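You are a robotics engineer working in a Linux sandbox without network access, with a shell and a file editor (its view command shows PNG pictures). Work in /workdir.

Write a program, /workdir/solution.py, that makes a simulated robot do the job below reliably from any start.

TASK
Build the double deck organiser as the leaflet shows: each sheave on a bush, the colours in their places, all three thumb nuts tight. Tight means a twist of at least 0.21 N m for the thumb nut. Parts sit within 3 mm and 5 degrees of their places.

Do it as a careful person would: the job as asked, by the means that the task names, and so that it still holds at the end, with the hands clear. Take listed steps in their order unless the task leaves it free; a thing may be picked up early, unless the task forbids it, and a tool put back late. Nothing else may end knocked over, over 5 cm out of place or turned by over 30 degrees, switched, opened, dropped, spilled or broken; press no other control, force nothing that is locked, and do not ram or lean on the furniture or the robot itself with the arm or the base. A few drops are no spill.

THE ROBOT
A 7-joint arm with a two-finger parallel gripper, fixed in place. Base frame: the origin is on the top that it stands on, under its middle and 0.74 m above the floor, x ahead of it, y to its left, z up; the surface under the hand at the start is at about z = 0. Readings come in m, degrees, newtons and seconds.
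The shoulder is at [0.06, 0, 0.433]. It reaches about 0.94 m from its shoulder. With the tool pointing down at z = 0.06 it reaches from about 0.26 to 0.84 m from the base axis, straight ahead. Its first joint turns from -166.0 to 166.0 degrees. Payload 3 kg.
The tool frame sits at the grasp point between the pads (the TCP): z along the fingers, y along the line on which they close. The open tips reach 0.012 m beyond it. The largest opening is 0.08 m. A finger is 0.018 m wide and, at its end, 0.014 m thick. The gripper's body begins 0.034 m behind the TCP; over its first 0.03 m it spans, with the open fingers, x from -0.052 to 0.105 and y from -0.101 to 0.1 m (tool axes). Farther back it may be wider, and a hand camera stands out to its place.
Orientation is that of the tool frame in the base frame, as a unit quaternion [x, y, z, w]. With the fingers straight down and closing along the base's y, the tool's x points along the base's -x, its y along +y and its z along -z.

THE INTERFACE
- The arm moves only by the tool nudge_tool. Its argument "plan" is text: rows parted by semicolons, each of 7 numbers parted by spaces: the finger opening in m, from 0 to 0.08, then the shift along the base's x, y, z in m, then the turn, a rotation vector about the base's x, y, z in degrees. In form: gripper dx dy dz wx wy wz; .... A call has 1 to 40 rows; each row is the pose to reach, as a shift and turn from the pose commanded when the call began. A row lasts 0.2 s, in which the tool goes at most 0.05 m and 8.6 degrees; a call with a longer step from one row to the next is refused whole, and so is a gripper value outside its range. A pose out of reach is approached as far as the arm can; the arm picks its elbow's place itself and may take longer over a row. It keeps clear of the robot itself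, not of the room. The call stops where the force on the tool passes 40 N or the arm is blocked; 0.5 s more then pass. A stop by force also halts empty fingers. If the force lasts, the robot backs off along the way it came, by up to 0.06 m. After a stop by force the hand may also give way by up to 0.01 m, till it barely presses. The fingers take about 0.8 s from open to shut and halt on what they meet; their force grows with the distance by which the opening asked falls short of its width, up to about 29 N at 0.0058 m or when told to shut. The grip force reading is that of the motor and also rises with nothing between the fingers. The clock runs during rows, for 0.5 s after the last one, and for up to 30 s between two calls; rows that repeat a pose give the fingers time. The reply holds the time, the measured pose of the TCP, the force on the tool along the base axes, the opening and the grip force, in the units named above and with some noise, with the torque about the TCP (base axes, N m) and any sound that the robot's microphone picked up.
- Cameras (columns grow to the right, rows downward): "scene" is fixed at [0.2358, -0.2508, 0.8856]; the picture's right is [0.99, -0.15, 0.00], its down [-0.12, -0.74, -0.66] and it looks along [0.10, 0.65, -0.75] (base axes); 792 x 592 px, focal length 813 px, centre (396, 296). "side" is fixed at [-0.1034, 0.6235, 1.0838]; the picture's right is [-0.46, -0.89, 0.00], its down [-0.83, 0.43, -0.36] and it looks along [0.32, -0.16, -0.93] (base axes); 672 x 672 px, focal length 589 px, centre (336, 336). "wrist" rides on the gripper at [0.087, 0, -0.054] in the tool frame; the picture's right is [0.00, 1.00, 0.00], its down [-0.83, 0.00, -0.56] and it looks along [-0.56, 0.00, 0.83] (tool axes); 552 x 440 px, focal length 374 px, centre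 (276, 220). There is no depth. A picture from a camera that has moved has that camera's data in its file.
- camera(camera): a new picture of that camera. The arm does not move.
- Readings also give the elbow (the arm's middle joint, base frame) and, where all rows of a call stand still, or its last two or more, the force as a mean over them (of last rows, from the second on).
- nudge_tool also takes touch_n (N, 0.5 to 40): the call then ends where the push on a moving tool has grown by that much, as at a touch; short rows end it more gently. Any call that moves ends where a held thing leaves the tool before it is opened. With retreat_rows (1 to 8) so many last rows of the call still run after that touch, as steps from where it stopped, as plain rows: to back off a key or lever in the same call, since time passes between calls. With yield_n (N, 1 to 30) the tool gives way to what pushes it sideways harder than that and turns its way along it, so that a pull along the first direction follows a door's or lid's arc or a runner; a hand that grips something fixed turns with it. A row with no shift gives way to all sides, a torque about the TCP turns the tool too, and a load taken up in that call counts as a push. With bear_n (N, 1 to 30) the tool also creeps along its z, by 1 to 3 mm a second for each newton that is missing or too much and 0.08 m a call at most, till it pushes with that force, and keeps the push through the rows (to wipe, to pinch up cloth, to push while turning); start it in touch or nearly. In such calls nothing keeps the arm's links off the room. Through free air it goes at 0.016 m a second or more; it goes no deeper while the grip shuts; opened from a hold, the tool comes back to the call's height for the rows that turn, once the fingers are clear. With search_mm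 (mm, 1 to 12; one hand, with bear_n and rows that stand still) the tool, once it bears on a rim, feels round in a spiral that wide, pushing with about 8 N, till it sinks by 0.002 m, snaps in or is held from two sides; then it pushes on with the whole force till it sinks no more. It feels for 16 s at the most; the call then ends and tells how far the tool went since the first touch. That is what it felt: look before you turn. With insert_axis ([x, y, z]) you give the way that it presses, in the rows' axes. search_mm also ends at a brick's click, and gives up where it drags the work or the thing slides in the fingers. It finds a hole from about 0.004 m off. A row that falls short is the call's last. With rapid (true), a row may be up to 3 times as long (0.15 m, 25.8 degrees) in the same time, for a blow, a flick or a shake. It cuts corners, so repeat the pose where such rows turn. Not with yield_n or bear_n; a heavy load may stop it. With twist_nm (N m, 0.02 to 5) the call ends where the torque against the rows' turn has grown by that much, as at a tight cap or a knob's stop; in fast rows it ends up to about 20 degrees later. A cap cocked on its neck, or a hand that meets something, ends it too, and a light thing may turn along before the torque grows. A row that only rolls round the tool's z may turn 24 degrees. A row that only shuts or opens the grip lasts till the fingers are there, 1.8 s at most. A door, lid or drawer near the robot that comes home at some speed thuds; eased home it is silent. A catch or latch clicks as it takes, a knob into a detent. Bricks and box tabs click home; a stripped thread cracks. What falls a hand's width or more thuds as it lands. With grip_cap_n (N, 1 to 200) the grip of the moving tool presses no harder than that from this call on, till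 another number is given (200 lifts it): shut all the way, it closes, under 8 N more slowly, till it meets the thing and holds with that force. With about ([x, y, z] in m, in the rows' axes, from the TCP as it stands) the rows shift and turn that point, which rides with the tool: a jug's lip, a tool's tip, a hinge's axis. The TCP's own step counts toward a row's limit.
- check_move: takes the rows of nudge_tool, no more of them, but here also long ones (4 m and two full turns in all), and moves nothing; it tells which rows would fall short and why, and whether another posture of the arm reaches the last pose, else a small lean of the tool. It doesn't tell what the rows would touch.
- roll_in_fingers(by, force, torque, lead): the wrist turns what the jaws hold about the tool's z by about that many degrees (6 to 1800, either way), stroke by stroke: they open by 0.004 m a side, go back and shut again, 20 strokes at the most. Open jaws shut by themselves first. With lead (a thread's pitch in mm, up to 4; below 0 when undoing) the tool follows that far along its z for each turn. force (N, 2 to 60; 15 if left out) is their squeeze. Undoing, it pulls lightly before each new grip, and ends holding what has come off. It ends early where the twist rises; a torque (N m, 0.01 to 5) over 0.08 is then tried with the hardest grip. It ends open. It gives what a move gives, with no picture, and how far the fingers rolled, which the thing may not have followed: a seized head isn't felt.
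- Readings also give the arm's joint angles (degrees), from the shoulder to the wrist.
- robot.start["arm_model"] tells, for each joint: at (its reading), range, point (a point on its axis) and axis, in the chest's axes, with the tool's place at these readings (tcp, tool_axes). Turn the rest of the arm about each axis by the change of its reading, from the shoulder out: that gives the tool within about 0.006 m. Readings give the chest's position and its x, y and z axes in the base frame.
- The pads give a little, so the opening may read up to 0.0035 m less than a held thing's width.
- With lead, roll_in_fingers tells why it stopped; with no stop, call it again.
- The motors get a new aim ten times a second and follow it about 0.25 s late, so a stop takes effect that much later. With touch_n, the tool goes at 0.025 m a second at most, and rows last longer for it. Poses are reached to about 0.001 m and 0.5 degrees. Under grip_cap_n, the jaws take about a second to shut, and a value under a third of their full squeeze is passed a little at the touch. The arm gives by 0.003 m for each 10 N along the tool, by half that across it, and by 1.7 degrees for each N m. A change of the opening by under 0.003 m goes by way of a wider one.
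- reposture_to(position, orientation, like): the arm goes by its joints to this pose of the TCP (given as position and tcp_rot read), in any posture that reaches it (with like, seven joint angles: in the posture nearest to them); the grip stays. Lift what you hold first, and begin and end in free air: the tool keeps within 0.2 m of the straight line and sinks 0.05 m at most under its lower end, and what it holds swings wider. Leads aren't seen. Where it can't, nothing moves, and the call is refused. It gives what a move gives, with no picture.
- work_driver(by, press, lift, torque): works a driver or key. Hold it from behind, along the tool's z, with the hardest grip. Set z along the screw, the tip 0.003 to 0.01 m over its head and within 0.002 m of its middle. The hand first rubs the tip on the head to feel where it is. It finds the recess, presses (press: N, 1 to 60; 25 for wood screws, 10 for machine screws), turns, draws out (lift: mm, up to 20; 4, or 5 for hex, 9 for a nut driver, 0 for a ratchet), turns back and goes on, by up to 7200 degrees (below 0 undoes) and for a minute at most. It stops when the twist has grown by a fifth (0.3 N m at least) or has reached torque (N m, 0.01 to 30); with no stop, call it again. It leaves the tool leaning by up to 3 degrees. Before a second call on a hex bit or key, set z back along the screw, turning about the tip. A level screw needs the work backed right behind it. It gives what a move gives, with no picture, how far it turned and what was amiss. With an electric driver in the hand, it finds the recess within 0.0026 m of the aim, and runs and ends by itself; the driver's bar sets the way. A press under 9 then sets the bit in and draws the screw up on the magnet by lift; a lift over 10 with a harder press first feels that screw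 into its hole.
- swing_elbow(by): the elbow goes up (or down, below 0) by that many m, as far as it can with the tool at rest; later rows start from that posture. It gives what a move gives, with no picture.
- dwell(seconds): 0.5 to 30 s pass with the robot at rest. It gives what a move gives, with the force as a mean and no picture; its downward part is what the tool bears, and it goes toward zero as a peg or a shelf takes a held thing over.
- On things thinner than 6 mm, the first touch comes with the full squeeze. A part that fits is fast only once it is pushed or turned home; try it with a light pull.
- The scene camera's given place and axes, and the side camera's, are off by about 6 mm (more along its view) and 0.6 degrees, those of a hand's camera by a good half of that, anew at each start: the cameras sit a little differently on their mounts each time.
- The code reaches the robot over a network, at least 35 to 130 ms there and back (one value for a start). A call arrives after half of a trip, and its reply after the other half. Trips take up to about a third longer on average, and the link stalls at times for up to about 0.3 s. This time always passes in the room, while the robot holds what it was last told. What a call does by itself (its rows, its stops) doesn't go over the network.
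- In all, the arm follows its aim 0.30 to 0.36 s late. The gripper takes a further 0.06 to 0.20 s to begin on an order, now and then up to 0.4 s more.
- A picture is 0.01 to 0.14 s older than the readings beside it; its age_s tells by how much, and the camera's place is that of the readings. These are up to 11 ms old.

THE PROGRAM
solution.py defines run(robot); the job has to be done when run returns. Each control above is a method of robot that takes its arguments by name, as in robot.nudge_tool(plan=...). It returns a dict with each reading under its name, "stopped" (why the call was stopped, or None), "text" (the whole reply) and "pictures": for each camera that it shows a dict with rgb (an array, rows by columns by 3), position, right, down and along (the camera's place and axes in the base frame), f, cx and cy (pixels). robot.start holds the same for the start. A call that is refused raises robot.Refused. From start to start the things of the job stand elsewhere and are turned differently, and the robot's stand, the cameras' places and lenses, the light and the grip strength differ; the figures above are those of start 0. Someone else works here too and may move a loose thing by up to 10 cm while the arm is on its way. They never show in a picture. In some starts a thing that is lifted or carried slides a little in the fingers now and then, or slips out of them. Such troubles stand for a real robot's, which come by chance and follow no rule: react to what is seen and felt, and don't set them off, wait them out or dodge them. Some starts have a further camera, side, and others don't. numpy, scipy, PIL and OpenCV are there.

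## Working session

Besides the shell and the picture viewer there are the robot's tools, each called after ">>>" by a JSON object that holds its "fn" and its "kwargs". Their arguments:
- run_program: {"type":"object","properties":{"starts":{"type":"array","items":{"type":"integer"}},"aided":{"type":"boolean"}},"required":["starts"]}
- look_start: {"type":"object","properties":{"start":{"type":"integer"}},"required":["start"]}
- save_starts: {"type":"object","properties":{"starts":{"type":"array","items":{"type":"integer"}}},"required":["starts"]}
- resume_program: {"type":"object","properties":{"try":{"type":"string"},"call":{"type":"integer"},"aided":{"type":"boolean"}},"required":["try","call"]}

Start 0 reads:
clock: 0.0
position: [-0.0209, 0.4535, 0.3089]
tcp_rot: [0.0, 1.0, 0.0, 0.0]
force: [-0.4, 0.1, 0.0]
ft_torque: [0.01, -0.04, 0.01]
opening: 0.0799
gripper_force: 0.0
joint angles: [62.6, -5.0, 37.7, 143.4, 4.7, 40.7, 96.6]
elbow: [0.0336, 0.0579, 0.7558]
chest position: [0.0, 0.0001, 0.4328]
chest axes: [[1.0, 0.0004, 0.0], [-0.0004, 1.0, 0.0], [0.0, 0.0, 1.0]]
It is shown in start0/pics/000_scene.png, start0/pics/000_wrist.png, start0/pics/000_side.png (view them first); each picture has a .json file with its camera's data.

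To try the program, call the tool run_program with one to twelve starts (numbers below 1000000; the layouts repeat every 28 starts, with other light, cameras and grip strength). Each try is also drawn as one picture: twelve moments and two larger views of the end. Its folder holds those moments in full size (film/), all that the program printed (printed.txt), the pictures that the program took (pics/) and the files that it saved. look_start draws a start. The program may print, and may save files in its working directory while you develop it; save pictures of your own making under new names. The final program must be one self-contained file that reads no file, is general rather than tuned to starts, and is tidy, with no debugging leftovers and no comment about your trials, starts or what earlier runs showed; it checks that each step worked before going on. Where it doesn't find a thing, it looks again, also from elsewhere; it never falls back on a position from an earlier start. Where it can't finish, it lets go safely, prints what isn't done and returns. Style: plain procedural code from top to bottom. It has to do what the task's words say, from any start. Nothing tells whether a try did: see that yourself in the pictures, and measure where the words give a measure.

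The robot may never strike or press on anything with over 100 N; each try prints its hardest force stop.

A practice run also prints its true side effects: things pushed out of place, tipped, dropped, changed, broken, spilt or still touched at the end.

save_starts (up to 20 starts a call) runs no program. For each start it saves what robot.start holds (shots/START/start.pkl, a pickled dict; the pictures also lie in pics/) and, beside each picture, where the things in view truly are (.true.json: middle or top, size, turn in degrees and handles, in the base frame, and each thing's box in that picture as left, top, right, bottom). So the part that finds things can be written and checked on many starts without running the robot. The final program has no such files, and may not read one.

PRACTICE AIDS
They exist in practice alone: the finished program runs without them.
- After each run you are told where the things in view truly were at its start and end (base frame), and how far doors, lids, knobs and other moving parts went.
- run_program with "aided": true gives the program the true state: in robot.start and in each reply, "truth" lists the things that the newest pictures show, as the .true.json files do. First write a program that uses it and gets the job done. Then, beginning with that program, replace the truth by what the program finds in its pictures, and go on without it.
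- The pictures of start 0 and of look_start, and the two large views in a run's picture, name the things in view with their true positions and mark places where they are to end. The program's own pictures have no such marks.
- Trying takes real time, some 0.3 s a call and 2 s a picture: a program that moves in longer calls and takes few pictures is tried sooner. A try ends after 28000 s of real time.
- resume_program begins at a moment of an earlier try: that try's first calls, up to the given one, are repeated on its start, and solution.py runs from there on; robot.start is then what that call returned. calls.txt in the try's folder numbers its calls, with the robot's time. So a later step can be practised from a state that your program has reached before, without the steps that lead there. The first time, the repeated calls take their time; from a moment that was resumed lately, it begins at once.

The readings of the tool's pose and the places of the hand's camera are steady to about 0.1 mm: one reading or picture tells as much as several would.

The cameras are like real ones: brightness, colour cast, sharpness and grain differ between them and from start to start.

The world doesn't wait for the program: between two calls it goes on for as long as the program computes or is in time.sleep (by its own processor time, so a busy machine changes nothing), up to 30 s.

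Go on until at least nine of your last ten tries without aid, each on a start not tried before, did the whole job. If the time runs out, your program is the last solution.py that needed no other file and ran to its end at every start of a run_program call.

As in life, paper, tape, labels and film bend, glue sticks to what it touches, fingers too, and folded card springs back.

```bash
cd /workdir; ls -laR . | head -60; cat start0/pics/*.json; nproc; free -g
```

```text
.:
total 16
drwxr-xr-x  4 agent agent 4096 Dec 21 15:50 .
drwxr-xr-x 22 root  root  4096 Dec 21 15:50 ..
drwxr-xr-x  2 agent agent 4096 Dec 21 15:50 pics
drwxr-xr-x  3 agent agent 4096 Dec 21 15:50 start0

./pics:
total 8
drwxr-xr-x 2 agent agent 4096 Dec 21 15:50 .
drwxr-xr-x 4 agent agent 4096 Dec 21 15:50 ..

./start0:
total 12
drwxr-xr-x 3 agent agent 4096 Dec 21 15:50 .
drwxr-xr-x 4 agent agent 4096 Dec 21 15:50 ..
drwxr-xr-x 2 agent agent 4096 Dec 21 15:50 pics

./start0/pics:
total 1580
drwxr-xr-x 2 agent agent   4096 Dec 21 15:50 .
drwxr-xr-x 3 agent agent   4096 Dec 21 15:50 ..
-rw-r--r-- 1 agent agent    198 Jan  1  1970 000_scene.json
-rw-r--r-- 1 agent agent 614101 Jan  1  1970 000_scene.png
-rw-r--r-- 1 agent agent    200 Jan  1  1970 000_side.json
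-rw-r--r-- 1 agent agent 678508 Jan  1  1970 000_side.png
-rw-r--r-- 1 agent agent    198 Jan  1  1970 000_wrist.json
-rw-r--r-- 1 agent agent 300711 Jan  1  1970 000_wrist.png
{"position": [0.2358, -0.2508, 0.8856], "right": [0.988, -0.1541, 0.0], "down": [-0.1156, -0.7412, -0.6613], "along": [0.1019, 0.6534, -0.7501], "f": 813.3, "cx": 396.0, "cy": 296.0, "age_s": 0.074}{"position": [-0.1034, 0.6235, 1.0838], "right": [-0.4601, -0.8879, 0.0], "down": [-0.8291, 0.4296, -0.3579], "along": [0.3178, -0.1647, -0.9338], "f": 589.3, "cx": 336.0, "cy": 336.0, "age_s": 0.093}{"position": [-0.1068, 0.4541, 0.3636], "right": [-0.0009, 1.0, -0.0008], "down": [0.8261, 0.0012, 0.5635], "along": [0.5635, -0.0001, -0.8261], "f": 374.5, "cx": 276.0, "cy": 220.0, "age_s": 0.032}2
               total        used        free      shared  buff/cache   available
Mem:               3           0           3           0           0           3
Swap:              0           0           0
```

View /workdir/start0/pics/000_scene.png

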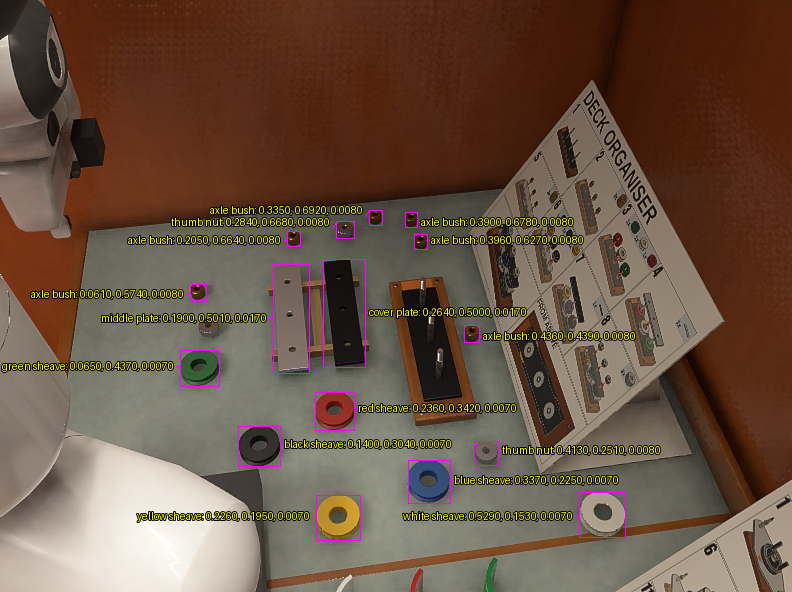

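View /workdir/start0/pics/000_wrist.png

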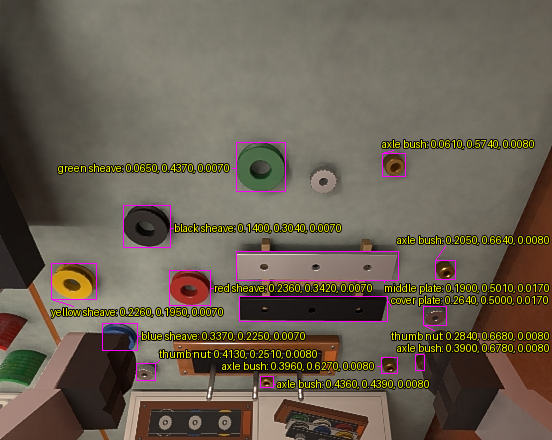

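View /workdir/start0/pics/000_side.png

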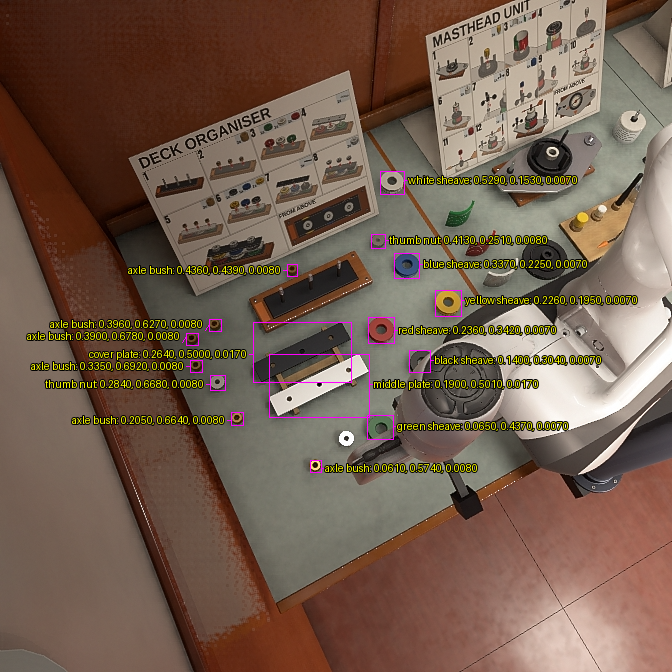

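>>> {"fn": "save_starts", "kwargs": {"starts": [0,1,2,3,4,5,6,7,8,9,10,11,12,13,14,15,16,17,18,19]}}

```text
shots/0: start.pkl, pics/000_scene.true.json, pics/000_wrist.true.json, pics/000_side.true.json
shots/1: start.pkl, pics/000_scene.true.json, pics/000_wrist.true.json, pics/000_side.true.json
shots/2: start.pkl, pics/000_scene.true.json, pics/000_wrist.true.json, pics/000_side.true.json
shots/3: start.pkl, pics/000_scene.true.json, pics/000_wrist.true.json, pics/000_side.true.json
shots/4: start.pkl, pics/000_scene.true.json, pics/000_wrist.true.json, pics/000_side.true.json
shots/5: start.pkl, pics/000_scene.true.json, pics/000_wrist.true.json, pics/000_side.true.json
shots/6: start.pkl, pics/000_scene.true.json, pics/000_wrist.true.json, pics/000_side.true.json
shots/7: start.pkl, pics/000_scene.true.json, pics/000_wrist.true.json, pics/000_side.true.json
shots/8: start.pkl, pics/000_scene.true.json, pics/000_wrist.true.json, pics/000_side.true.json
shots/9: start.pkl, pics/000_scene.true.json, pics/000_wrist.true.json, pics/000_side.true.json
shots/10: start.pkl, pics/000_scene.true.json, pics/000_wrist.true.json, pics/000_side.true.json
shots/11: start.pkl, pics/000_scene.true.json, pics/000_wrist.true.json, pics/000_side.true.json
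shots/12: start.pkl, pics/000_scene.true.json, pics/000_wrist.true.json, pics/000_side.true.json
shots/13: start.pkl, pics/000_scene.true.json, pics/000_wrist.true.json, pics/000_side.true.json
shots/14: start.pkl, pics/000_scene.true.json, pics/000_wrist.true.json, pics/000_side.true.json
shots/15: start.pkl, pics/000_scene.true.json, pics/000_wrist.true.json, pics/000_side.true.json
shots/16: start.pkl, pics/000_scene.true.json, pics/000_wrist.true.json, pics/000_side.true.json
shots/17: start.pkl, pics/000_scene.true.json, pics/000_wrist.true.json, pics/000_side.true.json
shots/18: start.pkl, pics/000_scene.true.json, pics/000_wrist.true.json, pics/000_side.true.json
shots/19: start.pkl, pics/000_scene.true.json, pics/000_wrist.true.json, pics/000_side.true.json
```

```bash
cd /workdir; ls -R shots | head -40; python3 -c "import cv2, numpy, scipy, sys; print(cv2.__version__, numpy.__version__, scipy.__version__, sys.version)"; pip list 2>/dev/null
```

```text
shots:
0
1
10
11
12
13
14
15
16
17
18
19
2
3
4
5
6
7
8
9

shots/0:
pics
start.pkl

shots/0/pics:
000_scene.json
000_scene.png
000_scene.true.json
000_side.json
000_side.png
000_side.true.json
000_wrist.json
000_wrist.png
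000_wrist.true.json

shots/1:
pics
start.pkl
4.12.0 2.3.5 1.16.1 3.13.15 (main, Aug  5 2026, 12:25:43) [GCC 15.3.0]
```

>>> {"fn": "save_starts", "kwargs": {"starts": [20,21,22,23,24,25,26,27]}}

```text
shots/20: start.pkl, pics/000_scene.true.json, pics/000_wrist.true.json, pics/000_side.true.json
shots/21: start.pkl, pics/000_scene.true.json, pics/000_wrist.true.json, pics/000_side.true.json
shots/22: start.pkl, pics/000_scene.true.json, pics/000_wrist.true.json, pics/000_side.true.json
shots/23: start.pkl, pics/000_scene.true.json, pics/000_wrist.true.json, pics/000_side.true.json
shots/24: start.pkl, pics/000_scene.true.json, pics/000_wrist.true.json, pics/000_side.true.json
shots/25: start.pkl, pics/000_scene.true.json, pics/000_wrist.true.json, pics/000_side.true.json
shots/26: start.pkl, pics/000_scene.true.json, pics/000_wrist.true.json, pics/000_side.true.json
shots/27: start.pkl, pics/000_scene.true.json, pics/000_wrist.true.json, pics/000_side.true.json
```

```bash
cd /workdir; cat shots/0/pics/000_scene.true.json; echo; python3 -c "
import pickle
s=pickle.load(open('shots/0/start.pkl','rb'))
for k,v in s.items():
    if k=='pictures':
        for c,p in v.items(): print(c,{a:(b if a!='rgb' else b.shape) for a,b in p.items()})
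    else: print(k,':',v)
"
```

```text
{"time_s": 0.0, "things": [{"name": "axle bush", "centre": [0.061, 0.574, 0.008], "size": [0.02, 0.02, 0.015], "yaw": 21.0, "tilt": 0, "foot_top_z": [0.0, 0.015], "box": [190, 284, 206, 300]}, {"name": "red sheave", "centre": [0.236, 0.342, 0.007], "size": [0.05, 0.05, 0.014], "yaw": -104.0, "tilt": 0, "foot_top_z": [0.0, 0.014], "box": [315, 392, 354, 430]}, {"name": "axle bush", "centre": [0.335, 0.692, 0.008], "size": [0.02, 0.02, 0.015], "yaw": -141.0, "tilt": 0, "foot_top_z": [0.0, 0.015], "box": [369, 210, 382, 225]}, {"name": "white sheave", "centre": [0.529, 0.153, 0.007], "size": [0.05, 0.05, 0.014], "yaw": 35.0, "tilt": 0, "foot_top_z": [0.0, 0.014], "box": [579, 492, 625, 537]}, {"name": "axle bush", "centre": [0.436, 0.439, 0.008], "size": [0.02, 0.02, 0.015], "yaw": 156.0, "tilt": 0, "foot_top_z": [0.0, 0.015], "box": [464, 325, 479, 342]}, {"name": "green sheave", "centre": [0.065, 0.437, 0.007], "size": [0.05, 0.05, 0.014], "yaw": 167.0, "tilt": 0, "foot_top_z": [0.0, 0.014], "box": [180, 350, 219, 386]}, {"name": "middle plate", "centre": [0.19, 0.501, 0.017], "size": [0.19, 0.04, 0.006], "yaw": -90.0, "tilt": 0, "foot_top_z": [0.014, 0.02], "box": [273, 264, 309, 373]}, {"name": "axle bush", "centre": [0.39, 0.678, 0.008], "size": [0.02, 0.02, 0.015], "yaw": 3.0, "tilt": 0, "foot_top_z": [0.0, 0.015], "box": [405, 212, 417, 227]}, {"name": "yellow sheave", "centre": [0.226, 0.195, 0.007], "size": [0.05, 0.05, 0.014], "yaw": -13.0, "tilt": 0, "foot_top_z": [0.0, 0.014], "box": [316, 495, 360, 540]}, {"name": "axle bush", "centre": [0.205, 0.664, 0.008], "size": [0.02, 0.02, 0.015], "yaw": 20.0, "tilt": 0, "foot_top_z": [0.0, 0.015], "box": [287, 231, 300, 246]}, {"name": "blue sheave", "centre": [0.337, 0.225, 0.007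], "size": [0.05, 0.05, 0.014], "yaw": 124.0, "tilt": 0, "foot_top_z": [0.0, 0.014], "box": [408, 460, 450, 503]}, {"name": "axle bush", "centre": [0.396, 0.627, 0.008], "size": [0.02, 0.02, 0.015], "yaw": -69.0, "tilt": 0, "foot_top_z": [0.0, 0.015], "box": [414, 234, 427, 249]}, {"name": "black sheave", "centre": [0.14, 0.304, 0.007], "size": [0.05, 0.05, 0.014], "yaw": -123.0, "tilt": 0, "foot_top_z": [0.0, 0.014], "box": [238, 426, 280, 466]}, {"name": "cover plate", "centre": [0.264, 0.5, 0.017], "size": [0.19, 0.04, 0.006], "yaw": -90.0, "tilt": 0, "foot_top_z": [0.014, 0.02], "box": [323, 259, 365, 367]}, {"name": "thumb nut", "centre": [0.284, 0.668, 0.008], "size": [0.028, 0.028, 0.015], "yaw": 70.0, "tilt": 0, "foot_top_z": [0.0, 0.015], "box": [336, 221, 354, 238]}, {"name": "thumb nut", "centre": [0.413, 0.251, 0.008], "size": [0.028, 0.028, 0.015], "yaw": -103.0, "tilt": 0, "foot_top_z": [0.0, 0.015], "box": [474, 441, 498, 465]}]}
stopped : None
text : clock: 0.0
position: [-0.0209, 0.4535, 0.3089]
tcp_rot: [0.0, 1.0, 0.0, 0.0]
force: [-0.4, 0.1, 0.0]
ft_torque: [0.01, -0.04, 0.01]
opening: 0.0799
gripper_force: 0.0
joint angles: [62.6, -5.0, 37.7, 143.4, 4.7, 40.7, 96.6]
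elbow: [0.0336, 0.0579, 0.7558]
chest position: [0.0, 0.0001, 0.4328]
chest axes: [[1.0, 0.0004, 0.0], [-0.0004, 1.0, 0.0], [0.0, 0.0, 1.0]]
clock : 0.0
position : [-0.0209, 0.4535, 0.3089]
tcp_rot : [0.0, 1.0, 0.0, 0.0]
force : [-0.4, 0.1, 0.0]
ft_torque : [0.01, -0.04, 0.01]
opening : 0.0799
gripper_force : 0.0
joint angles : [62.6, -5.0, 37.7, 143.4, 4.7, 40.7, 96.6]
elbow : [0.0336, 0.0579, 0.7558]
chest position : [0.0, 0.0001, 0.4328]
chest axes : [[1.0, 0.0004, 0.0], [-0.0004, 1.0, 0.0], [0.0, 0.0, 1.0]]
scene {'position': array([ 0.2358, -0.2508,  0.8856]), 'right': array([ 0.988 , -0.1541,  0.    ]), 'down': array([-0.1156, -0.7412, -0.6613]), 'along': array([ 0.1019,  0.6534, -0.7501]), 'f': 813.3, 'cx': 396.0, 'cy': 296.0, 'age_s': 0.074, 'rgb': (592, 792, 3)}
wrist {'position': array([-0.1068,  0.4541,  0.3636]), 'right': array([-9.e-04,  1.e+00, -8.e-04]), 'down': array([0.8261, 0.0012, 0.5635]), 'along': array([ 5.635e-01, -1.000e-04, -8.261e-01]), 'f': 374.5, 'cx': 276.0, 'cy': 220.0, 'age_s': 0.032, 'rgb': (440, 552, 3)}
side {'position': array([-0.1034,  0.6235,  1.0838]), 'right': array([-0.4601, -0.8879,  0.    ]), 'down': array([-0.8291,  0.4296, -0.3579]), 'along': array([ 0.3178, -0.1647, -0.9338]), 'f': 589.3, 'cx': 336.0, 'cy': 336.0, 'age_s': 0.093, 'rgb': (672, 672, 3)}
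arm_model : {'at': [62.62, -5.01, 37.7, 143.4, 4.71, 40.67, 96.62], 'range': [[-164.0, 164.0], [-99.0, 99.0], [-164.0, 164.0], [6.0, 174.0], [-164.0, 164.0], [-33.0, 179.0], [-209.0, 119.0]], 'point': [[0.06, 0.0, 0.0], [0.06, 0.0, 0.0], [0.0473, -0.0245, 0.3148], [0.0324, 0.0564, 0.3205], [-0.0105, 0.3661, 0.0828], [-0.0105, 0.3661, 0.0828], [-0.0207, 0.4535, -0.0242]], 'axis': [[0.0, 0.0, 1.0], [-0.888, 0.4599, 0.0], [-0.0402, -0.0776, 0.9962], [-0.9827, -0.1771, -0.0534], [-0.0754, 0.6472, -0.7585], [-0.9933, -0.1157, 0.0], [0.0, -0.0002, -1.0]], 'slides': [False, False, False, False, False, False, False], 'tcp': [-0.0207, 0.4535, -0.1242], 'tool_axes': [[-1.0, -0.0004, 0.0], [-0.0004, 1.0, -0.0002], [0.0, -0.0002, -1.0]]}
```

```bash
cd /workdir; mkdir -p v; cat > mont.py <<'E'
import cv2, numpy as np, sys
def mont(files, cols, out, scale=1.0, labels=None):
    ims=[cv2.imread(f) if isinstance(f,str) else f for f in files]
    ims=[cv2.resize(i,None,fx=scale,fy=scale,interpolation=cv2.INTER_AREA if scale<1 else cv2.INTER_CUBIC) for i in ims]
    h=max(i.shape[0] for i in ims); w=max(i.shape[1] for i in ims)
    rows=(len(ims)+cols-1)//cols
    M=np.zeros((rows*h,cols*w,3),np.uint8)
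    for k,i in enumerate(ims):
        i=i.copy()
        cv2.putText(i,str(labels[k] if labels else k),(4,18),0,0.6,(0,255,255),2)
        M[k//cols*h:k//cols*h+i.shape[0],k%cols*w:k%cols*w+i.shape[1]]=i
    cv2.imwrite(out,M)
E
python3 -c "
from mont import *
for a in range(0,28,12):
    r=list(range(a,min(28,a+12)))
    mont([f'shots/{i}/pics/000_scene.png' for i in r],4,f'v/sc{a}.png',0.6,r)
"
python3 - <<'E'
import pickle,json,numpy as np
for i in range(28):
    s=pickle.load(open(f'/workdir/shots/{i}/start.pkl','rb'))
    p=s['pictures']
    print(i,s['position'],s['tcp_rot'],s['joint angles'],s['chest position'],list(p), p['scene']['position'],p['scene']['f'],p['wrist']['f'],p['wrist']['rgb'].shape)
E
```

```text
0 [-0.0209, 0.4535, 0.3089] [0.0, 1.0, 0.0, 0.0] [62.6, -5.0, 37.7, 143.4, 4.7, 40.7, 96.6] [0.0, 0.0001, 0.4328] ['scene', 'wrist', 'side'] [ 0.2358 -0.2508  0.8856] 813.3 374.5 (440, 552, 3)
1 [0.189, 0.4469, 0.3179] [0.0, 1.0, 0.0, 0.0] [71.4, -4.4, 2.5, 142.2, 0.3, 42.1, 73.7] [0.0, -0.0, 0.433] ['scene', 'wrist', 'side'] [ 0.4682 -0.2294  0.87  ] 681.7 374.5 (440, 552, 3)
2 [0.4741, -0.1023, 0.2701] [0.0, 1.0, 0.0, 0.0] [41.5, -7.2, -56.9, 150.8, -10.9, 33.7, -6.1] [-0.0, 0.0001, 0.433] ['scene', 'wrist', 'side'] [ 0.0991 -0.4822  0.7932] 661.1 374.5 (440, 552, 3)
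3 [0.4845, 0.0224, 0.2972] [0.0, 1.0, 0.0, 0.0] [0.4, -8.1, 2.7, 150.4, 0.6, 37.7, 2.6] [-0.0, 0.0001, 0.433] ['scene', 'wrist', 'side'] [0.2236 0.4978 0.557 ] 367.0 374.5 (440, 552, 3)
4 [0.0134, 0.5323, 0.3712] [0.0, 1.0, 0.0, 0.0] [95.1, 1.6, -0.1, 125.8, 0.0, 52.5, 94.9] [-0.0001, -0.0001, 0.4327] ['scene', 'wrist', 'side'] [ 0.5236 -0.1257  0.8388] 694.1 374.5 (440, 552, 3)
5 [0.2084, 0.4282, 0.2784] [0.0, 1.0, 0.0, 0.0] [69.6, -1.3, 1.3, 145.9, 0.0, 35.4, 70.9] [0.0002, -0.0001, 0.4329] ['scene', 'wrist', 'side'] [ 0.2718 -0.2414  0.8937] 730.6 374.5 (440, 552, 3)
6 [0.2595, 0.3322, 0.3389] [0.0, 1.0, 0.0, 0.0] [56.7, -20.1, 2.4, 154.9, 1.1, 45.2, 58.1] [-0.0001, 0.0001, 0.433] ['scene', 'wrist', 'side'] [ 0.5771 -0.065   0.7592] 662.6 374.5 (440, 552, 3)
7 [-0.1363, -0.3765, 0.2977] [0.0, 1.0, 0.0, 0.0] [-116.5, -8.3, -1.0, 150.5, -0.2, 37.8, -117.4] [0.0, 0.0, 0.4328] ['scene', 'wrist', 'side'] [ 0.5345 -0.3445  1.0053] 710.7 374.5 (440, 552, 3)
8 [0.4275, 0.3083, 0.2776] [0.0, 1.0, 0.0, 0.0] [39.6, 2.7, 0.4, 140.9, 0.0, 36.4, 40.0] [-0.0, 0.0001, 0.433] ['scene', 'wrist', 'side'] [ 0.2384 -0.2701  0.7156] 710.7 374.5 (440, 552, 3)
9 [0.323, 0.3218, 0.3052] [0.0, 1.0, 0.0, 0.0] [49.3, -10.8, 1.5, 151.8, 0.4, 39.0, 50.4] [0.0002, -0.0002, 0.433] ['scene', 'wrist', 'side'] [ 0.1775 -0.4836  0.912 ] 649.3 374.5 (440, 552, 3)
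10 [0.094, 0.3692, 0.3705] [0.0, 1.0, 0.0, 0.0] [76.3, -27.1, 8.6, 155.3, 5.0, 51.6, 80.8] [0.0, -0.0001, 0.4329] ['scene', 'wrist', 'side'] [0.4026 0.0152 0.8977] 616.1 374.5 (440, 552, 3)
11 [0.4896, 0.103, 0.2832] [0.0, 1.0, 0.0, 0.0] [12.1, -3.6, 1.5, 147.9, 0.2, 35.8, 13.4] [0.0001, 0.0, 0.433] ['scene', 'wrist', 'side'] [ 0.3103 -0.3372  0.6398] 761.7 374.5 (440, 552, 3)
12 [0.3349, 0.2688, 0.3562] [0.0, 1.0, 0.0, 0.0] [41.2, -22.7, 3.2, 154.2, 1.6, 48.4, 43.0] [0.0, -0.0001, 0.4332] ['scene', 'wrist', 'side'] [ 0.1971 -0.1107  0.8143] 813.3 374.5 (440, 552, 3)
13 [0.2416, -0.409, 0.3553] [0.0, 1.0, 0.0, 0.0] [-65.7, -11.2, -0.4, 143.4, -0.1, 47.8, -66.0] [-0.0, -0.0, 0.433] ['scene', 'wrist', 'side'] [ 0.3891 -0.0015  1.058 ] 571.6 374.5 (440, 552, 3)
14 [0.439, 0.206, 0.3731] [0.0, 1.0, 0.0, 0.0] [26.7, -15.7, 1.8, 145.0, 0.6, 50.7, 28.0] [0.0001, 0.0, 0.4332] ['scene', 'wrist', 'side'] [ 0.5322 -0.5803  0.918 ] 813.3 374.5 (440, 552, 3)
15 [0.4673, 0.3083, 0.2788] [0.0, 1.0, 0.0, 0.0] [36.8, 7.0, 0.4, 134.8, -0.1, 38.2, 37.2] [0.0001, 0.0, 0.433] ['scene', 'wrist', 'side'] [ 0.0526 -0.4967  0.717 ] 317.4 374.5 (440, 552, 3)
16 [0.2858, 0.3123, 0.3052] [0.0, 1.0, 0.0, 0.0] [51.7, -16.0, 2.6, 157.1, 1.2, 38.8, 53.3] [-0.0, 0.0, 0.4329] ['scene', 'wrist', 'side'] [ 0.1312 -0.5373  0.6889] 699.6 374.5 (440, 552, 3)
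17 [0.107, 0.4347, 0.3513] [-0.001, 1.0, 0.0, 0.0] [73.8, -12.7, 10.0, 145.5, 3.0, 47.1, 81.5] [-0.0001, 0.0001, 0.433] ['scene', 'wrist', 'side'] [ 0.3616 -0.1246  0.9287] 636.2 374.5 (440, 552, 3)
18 [0.3756, 0.3594, 0.2942] [0.0, 1.0, 0.0, 0.0] [48.7, 0.5, 0.0, 140.7, 0.0, 38.9, 48.7] [0.0, -0.0001, 0.4329] ['scene', 'wrist', 'side'] [-0.2278  0.0324  0.96  ] 769.1 374.5 (440, 552, 3)
19 [0.4242, 0.1075, 0.3668] [0.0, 1.0, 0.0, 0.0] [24.0, -24.8, -7.6, 154.1, -4.1, 50.6, 19.7] [-0.0002, 0.0001, 0.433] ['scene', 'wrist', 'side'] [ 0.2224 -0.4974  0.7164] 306.0 374.5 (440, 552, 3)
20 [0.2133, 0.4063, 0.3425] [0.0, 1.0, 0.0, 0.0] [68.0, -12.1, 1.3, 146.5, 0.4, 45.6, 69.0] [-0.0, -0.0, 0.433] ['scene', 'wrist', 'side'] [ 0.179  -0.2216  0.8869] 762.4 374.5 (440, 552, 3)
21 [0.279, -0.4563, 0.304] [0.0, 1.0, 0.0, 0.0] [-64.3, 3.5, -0.1, 134.9, 0.0, 41.6, -64.4] [0.0001, 0.0001, 0.433] ['scene', 'wrist', 'side'] [-0.1944  0.0633  0.8105] 777.8 374.5 (440, 552, 3)
22 [0.1588, 0.444, 0.2922] [0.0, 1.0, 0.0, 0.0] [75.0, -2.8, 2.4, 145.2, 0.2, 37.7, 77.3] [-0.0001, 0.0001, 0.433] ['scene', 'wrist', 'side'] [ 0.4188 -0.114   0.9235] 783.8 374.5 (440, 552, 3)
23 [0.4369, 0.2106, 0.3185] [0.0, 1.0, 0.0, 0.0] [27.0, -9.8, 2.3, 148.3, 0.6, 41.5, 28.8] [0.0, 0.0, 0.4329] ['scene', 'wrist', 'side'] [0.2221 0.4965 0.5568] 369.1 374.5 (440, 552, 3)
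24 [0.1755, 0.4625, 0.3269] [0.0, 1.0, 0.0, 0.0] [74.1, -3.5, 1.9, 139.6, 0.2, 43.9, 75.9] [-0.0, 0.0001, 0.4328] ['scene', 'wrist', 'side'] [ 0.4003 -0.4946  0.5588] 346.3 374.5 (440, 552, 3)
25 [0.1173, -0.4778, 0.3209] [0.0, 1.0, 0.0, 0.0] [-82.7, -2.1, -0.5, 139.0, 0.0, 43.1, -83.1] [-0.0001, 0.0, 0.4332] ['scene', 'wrist', 'side'] [-0.2477 -0.2888  0.868 ] 813.3 374.5 (440, 552, 3)
26 [0.2089, -0.4108, 0.3755] [0.0, 1.0, 0.0, 0.0] [-69.8, -14.9, -0.3, 143.8, -0.1, 51.1, -70.0] [0.0002, 0.0001, 0.4331] ['scene', 'wrist', 'side'] [-0.3655 -0.3449  0.6999] 767.6 374.5 (440, 552, 3)
27 [0.1213, 0.4434, 0.2949] [0.0, 1.0, 0.0, 0.0] [77.4, -4.3, 4.8, 146.4, 0.6, 37.9, 81.6] [0.0, -0.0, 0.4331] ['scene', 'wrist', 'side'] [ 0.5504 -0.0405  0.8591] 638.8 374.5 (440, 552, 3)
```

View /workdir/v/sc0.png

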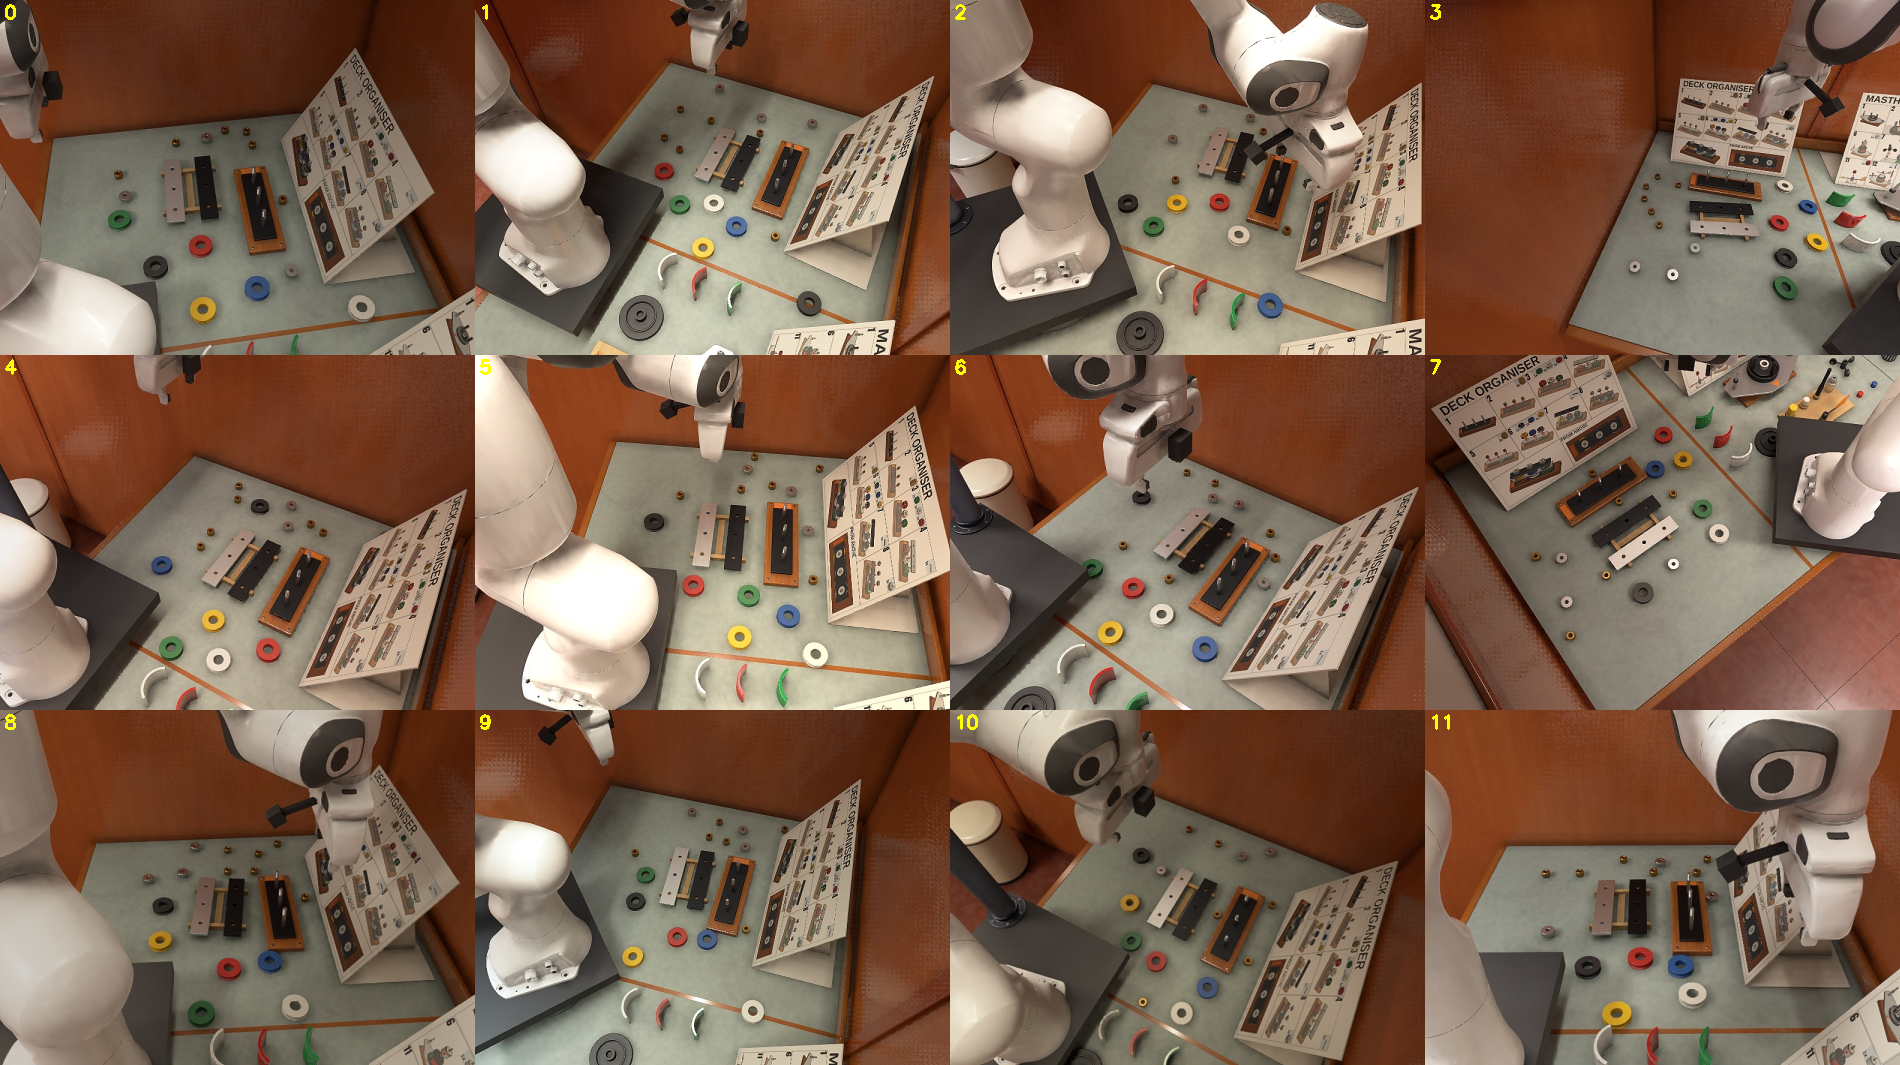

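View /workdir/v/sc12.png

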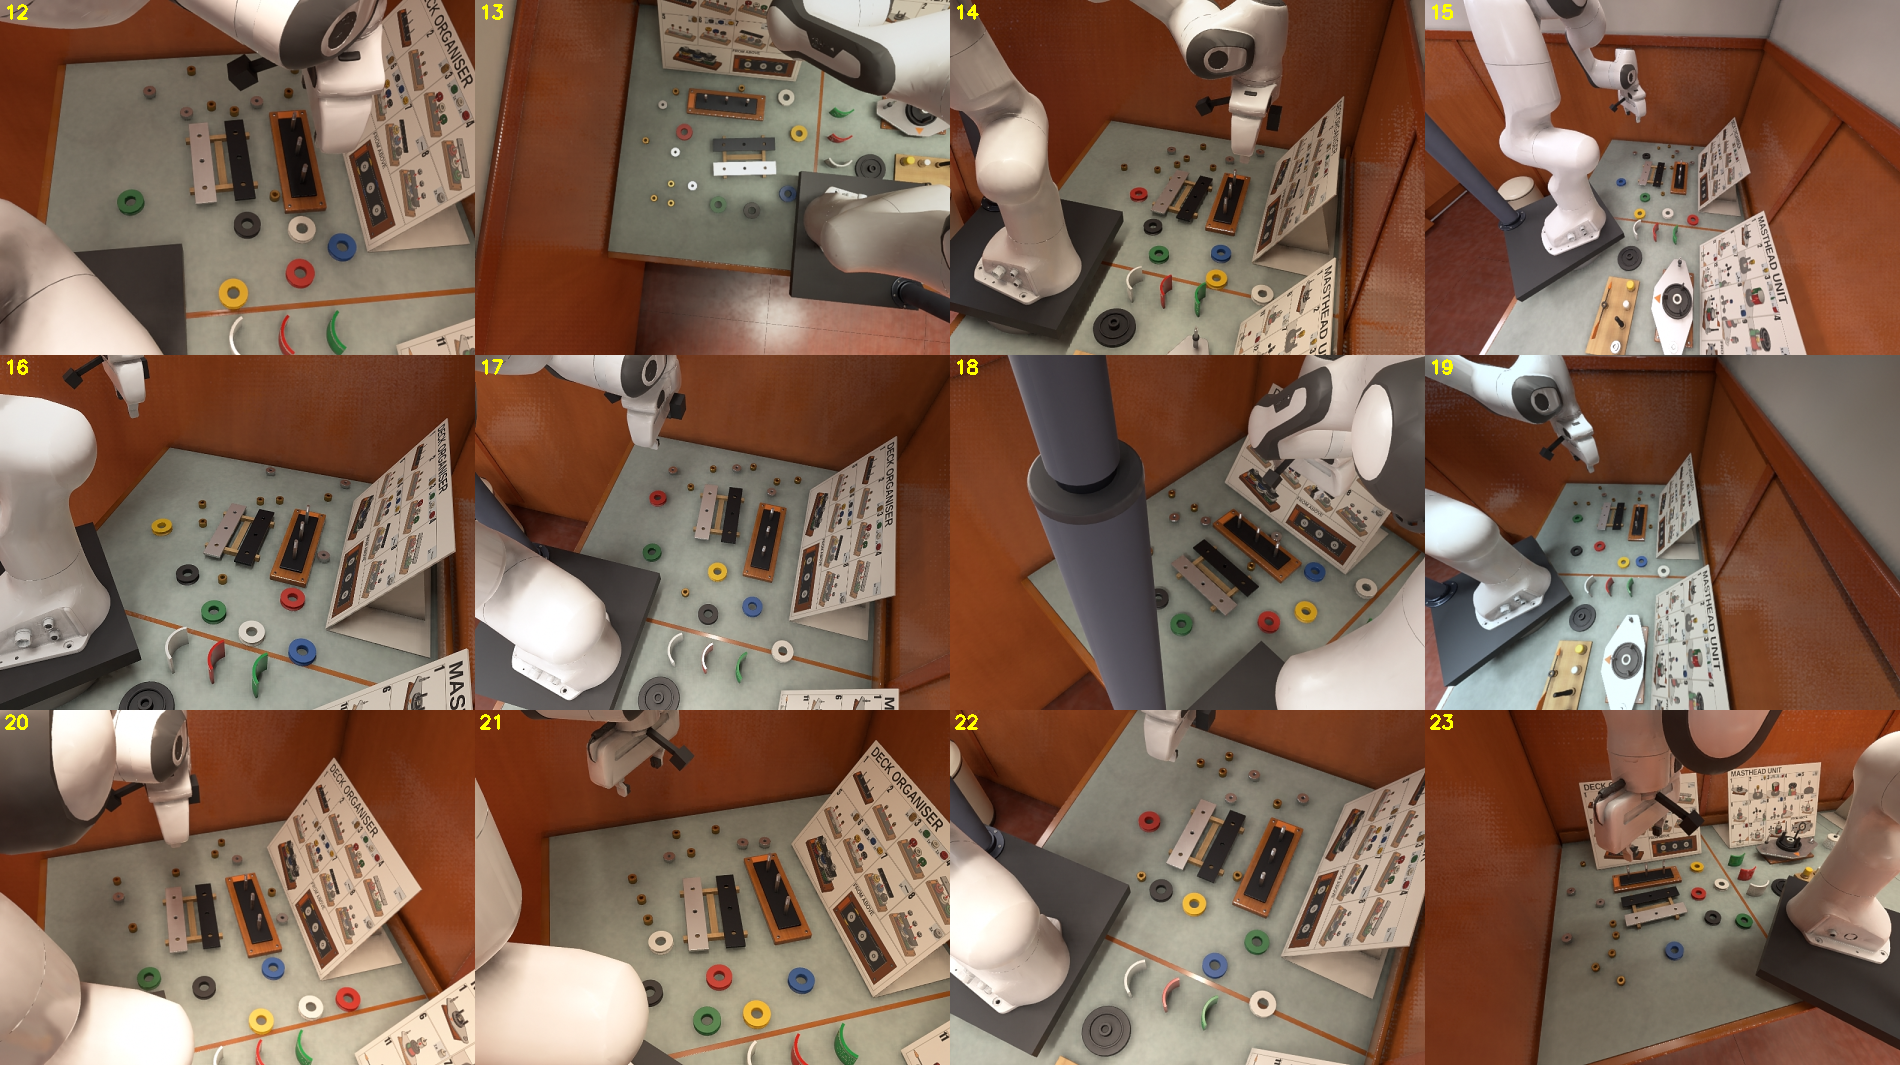

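```bash
cd /workdir; python3 -c "
from mont import *
for a in range(0,28,12):
    r=list(range(a,min(28,a+12)))
    mont([f'shots/{i}/pics/000_wrist.png' for i in r],4,f'v/wr{a}.png',0.85,r)
    mont([f'shots/{i}/pics/000_side.png' for i in r],4,f'v/sd{a}.png',0.7,r)
"
python3 - <<'E'
import json,glob
names={}
for i in range(28):
    T={}
    for c in ['scene','wrist','side']:
        for t in json.load(open(f'/workdir/shots/{i}/pics/000_{c}.true.json'))['things']:
            T[(t['name'],tuple(t['centre']))]=t
            names.setdefault(t['name'],t)
    print(i,len(T),[(k[0],k[1][:2],t['yaw']) for k,t in T.items() if 'plate' in k[0]])
for n,t in names.items(): print(t)
E
```

```text
0 16 [('middle plate', (0.19, 0.501), -90.0), ('cover plate', (0.264, 0.5), -90.0)]
1 16 [('middle plate', (0.188, 0.425), -90.0), ('cover plate', (0.262, 0.425), -90.0)]
2 16 [('middle plate', (0.484, 0.218), -131.0), ('cover plate', (0.539, 0.169), -131.0)]
3 16 [('middle plate', (0.438, 0.16), -126.0), ('cover plate', (0.498, 0.117), -126.0)]
4 16 [('middle plate', (0.194, 0.427), -93.0), ('cover plate', (0.268, 0.424), -93.0)]
5 16 [('middle plate', (0.188, 0.375), -90.0), ('cover plate', (0.262, 0.375), -90.0)]
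6 16 [('middle plate', (0.205, 0.475), -91.0), ('cover plate', (0.279, 0.473), -91.0)]
7 16 [('middle plate', (0.168, -0.433), 135.0), ('cover plate', (0.115, -0.486), 135.0)]
8 16 [('middle plate', (0.198, 0.448), -96.0), ('cover plate', (0.271, 0.44), -96.0)]
9 16 [('middle plate', (0.387, 0.091), -130.0), ('cover plate', (0.444, 0.043), -130.0)]
10 16 [('middle plate', (0.138, 0.425), -90.0), ('cover plate', (0.212, 0.425), -90.0)]
11 16 [('middle plate', (0.187, 0.449), -88.0), ('cover plate', (0.261, 0.452), -88.0)]
12 16 [('middle plate', (0.187, 0.428), -88.0), ('cover plate', (0.26, 0.43), -88.0)]
13 16 [('middle plate', (0.299, -0.131), -173.0), ('cover plate', (0.308, -0.204), -173.0)]
14 16 [('middle plate', (0.207, 0.416), -95.0), ('cover plate', (0.281, 0.409), -95.0)]
15 16 [('middle plate', (0.433, 0.167), -135.0), ('cover plate', (0.486, 0.115), -135.0)]
16 16 [('middle plate', (0.432, 0.154), -136.0), ('cover plate', (0.483, 0.101), -136.0)]
17 16 [('middle plate', (0.193, 0.473), -84.0), ('cover plate', (0.266, 0.481), -84.0)]
18 16 [('middle plate', (0.188, 0.425), -90.0), ('cover plate', (0.262, 0.425), -90.0)]
19 16 [('middle plate', (0.459, 0.184), -133.0), ('cover plate', (0.513, 0.133), -133.0)]
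20 16 [('middle plate', (0.195, 0.444), -95.0), ('cover plate', (0.268, 0.438), -95.0)]
21 16 [('middle plate', (0.156, -0.429), 128.0), ('cover plate', (0.098, -0.475), 128.0)]
22 16 [('middle plate', (0.188, 0.425), -90.0), ('cover plate', (0.262, 0.425), -90.0)]
23 16 [('middle plate', (0.449, 0.155), -132.0), ('cover plate', (0.504, 0.105), -132.0)]
24 16 [('middle plate', (0.188, 0.425), -90.0), ('cover plate', (0.262, 0.425), -90.0)]
25 16 [('middle plate', (0.411, -0.194), -178.0), ('cover plate', (0.413, -0.268), -178.0)]
26 16 [('middle plate', (0.408, -0.188), -172.0), ('cover plate', (0.419, -0.261), -172.0)]
27 16 [('middle plate', (0.154, 0.438), -89.0), ('cover plate', (0.228, 0.439), -89.0)]
{'name': 'axle bush', 'centre': [0.061, 0.574, 0.008], 'size': [0.02, 0.02, 0.015], 'yaw': 21.0, 'tilt': 0, 'foot_top_z': [0.0, 0.015], 'box': [190, 284, 206, 300]}
{'name': 'red sheave', 'centre': [0.236, 0.342, 0.007], 'size': [0.05, 0.05, 0.014], 'yaw': -104.0, 'tilt': 0, 'foot_top_z': [0.0, 0.014], 'box': [315, 392, 354, 430]}
{'name': 'white sheave', 'centre': [0.529, 0.153, 0.007], 'size': [0.05, 0.05, 0.014], 'yaw': 35.0, 'tilt': 0, 'foot_top_z': [0.0, 0.014], 'box': [579, 492, 625, 537]}
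{'name': 'green sheave', 'centre': [0.065, 0.437, 0.007], 'size': [0.05, 0.05, 0.014], 'yaw': 167.0, 'tilt': 0, 'foot_top_z': [0.0, 0.014], 'box': [180, 350, 219, 386]}
{'name': 'middle plate', 'centre': [0.19, 0.501, 0.017], 'size': [0.19, 0.04, 0.006], 'yaw': -90.0, 'tilt': 0, 'foot_top_z': [0.014, 0.02], 'box': [273, 264, 309, 373]}
{'name': 'yellow sheave', 'centre': [0.226, 0.195, 0.007], 'size': [0.05, 0.05, 0.014], 'yaw': -13.0, 'tilt': 0, 'foot_top_z': [0.0, 0.014], 'box': [316, 495, 360, 540]}
{'name': 'blue sheave', 'centre': [0.337, 0.225, 0.007], 'size': [0.05, 0.05, 0.014], 'yaw': 124.0, 'tilt': 0, 'foot_top_z': [0.0, 0.014], 'box': [408, 460, 450, 503]}
{'name': 'black sheave', 'centre': [0.14, 0.304, 0.007], 'size': [0.05, 0.05, 0.014], 'yaw': -123.0, 'tilt': 0, 'foot_top_z': [0.0, 0.014], 'box': [238, 426, 280, 466]}
{'name': 'cover plate', 'centre': [0.264, 0.5, 0.017], 'size': [0.19, 0.04, 0.006], 'yaw': -90.0, 'tilt': 0, 'foot_top_z': [0.014, 0.02], 'box': [323, 259, 365, 367]}
{'name': 'thumb nut', 'centre': [0.284, 0.668, 0.008], 'size': [0.028, 0.028, 0.015], 'yaw': 70.0, 'tilt': 0, 'foot_top_z': [0.0, 0.015], 'box': [336, 221, 354, 238]}
```

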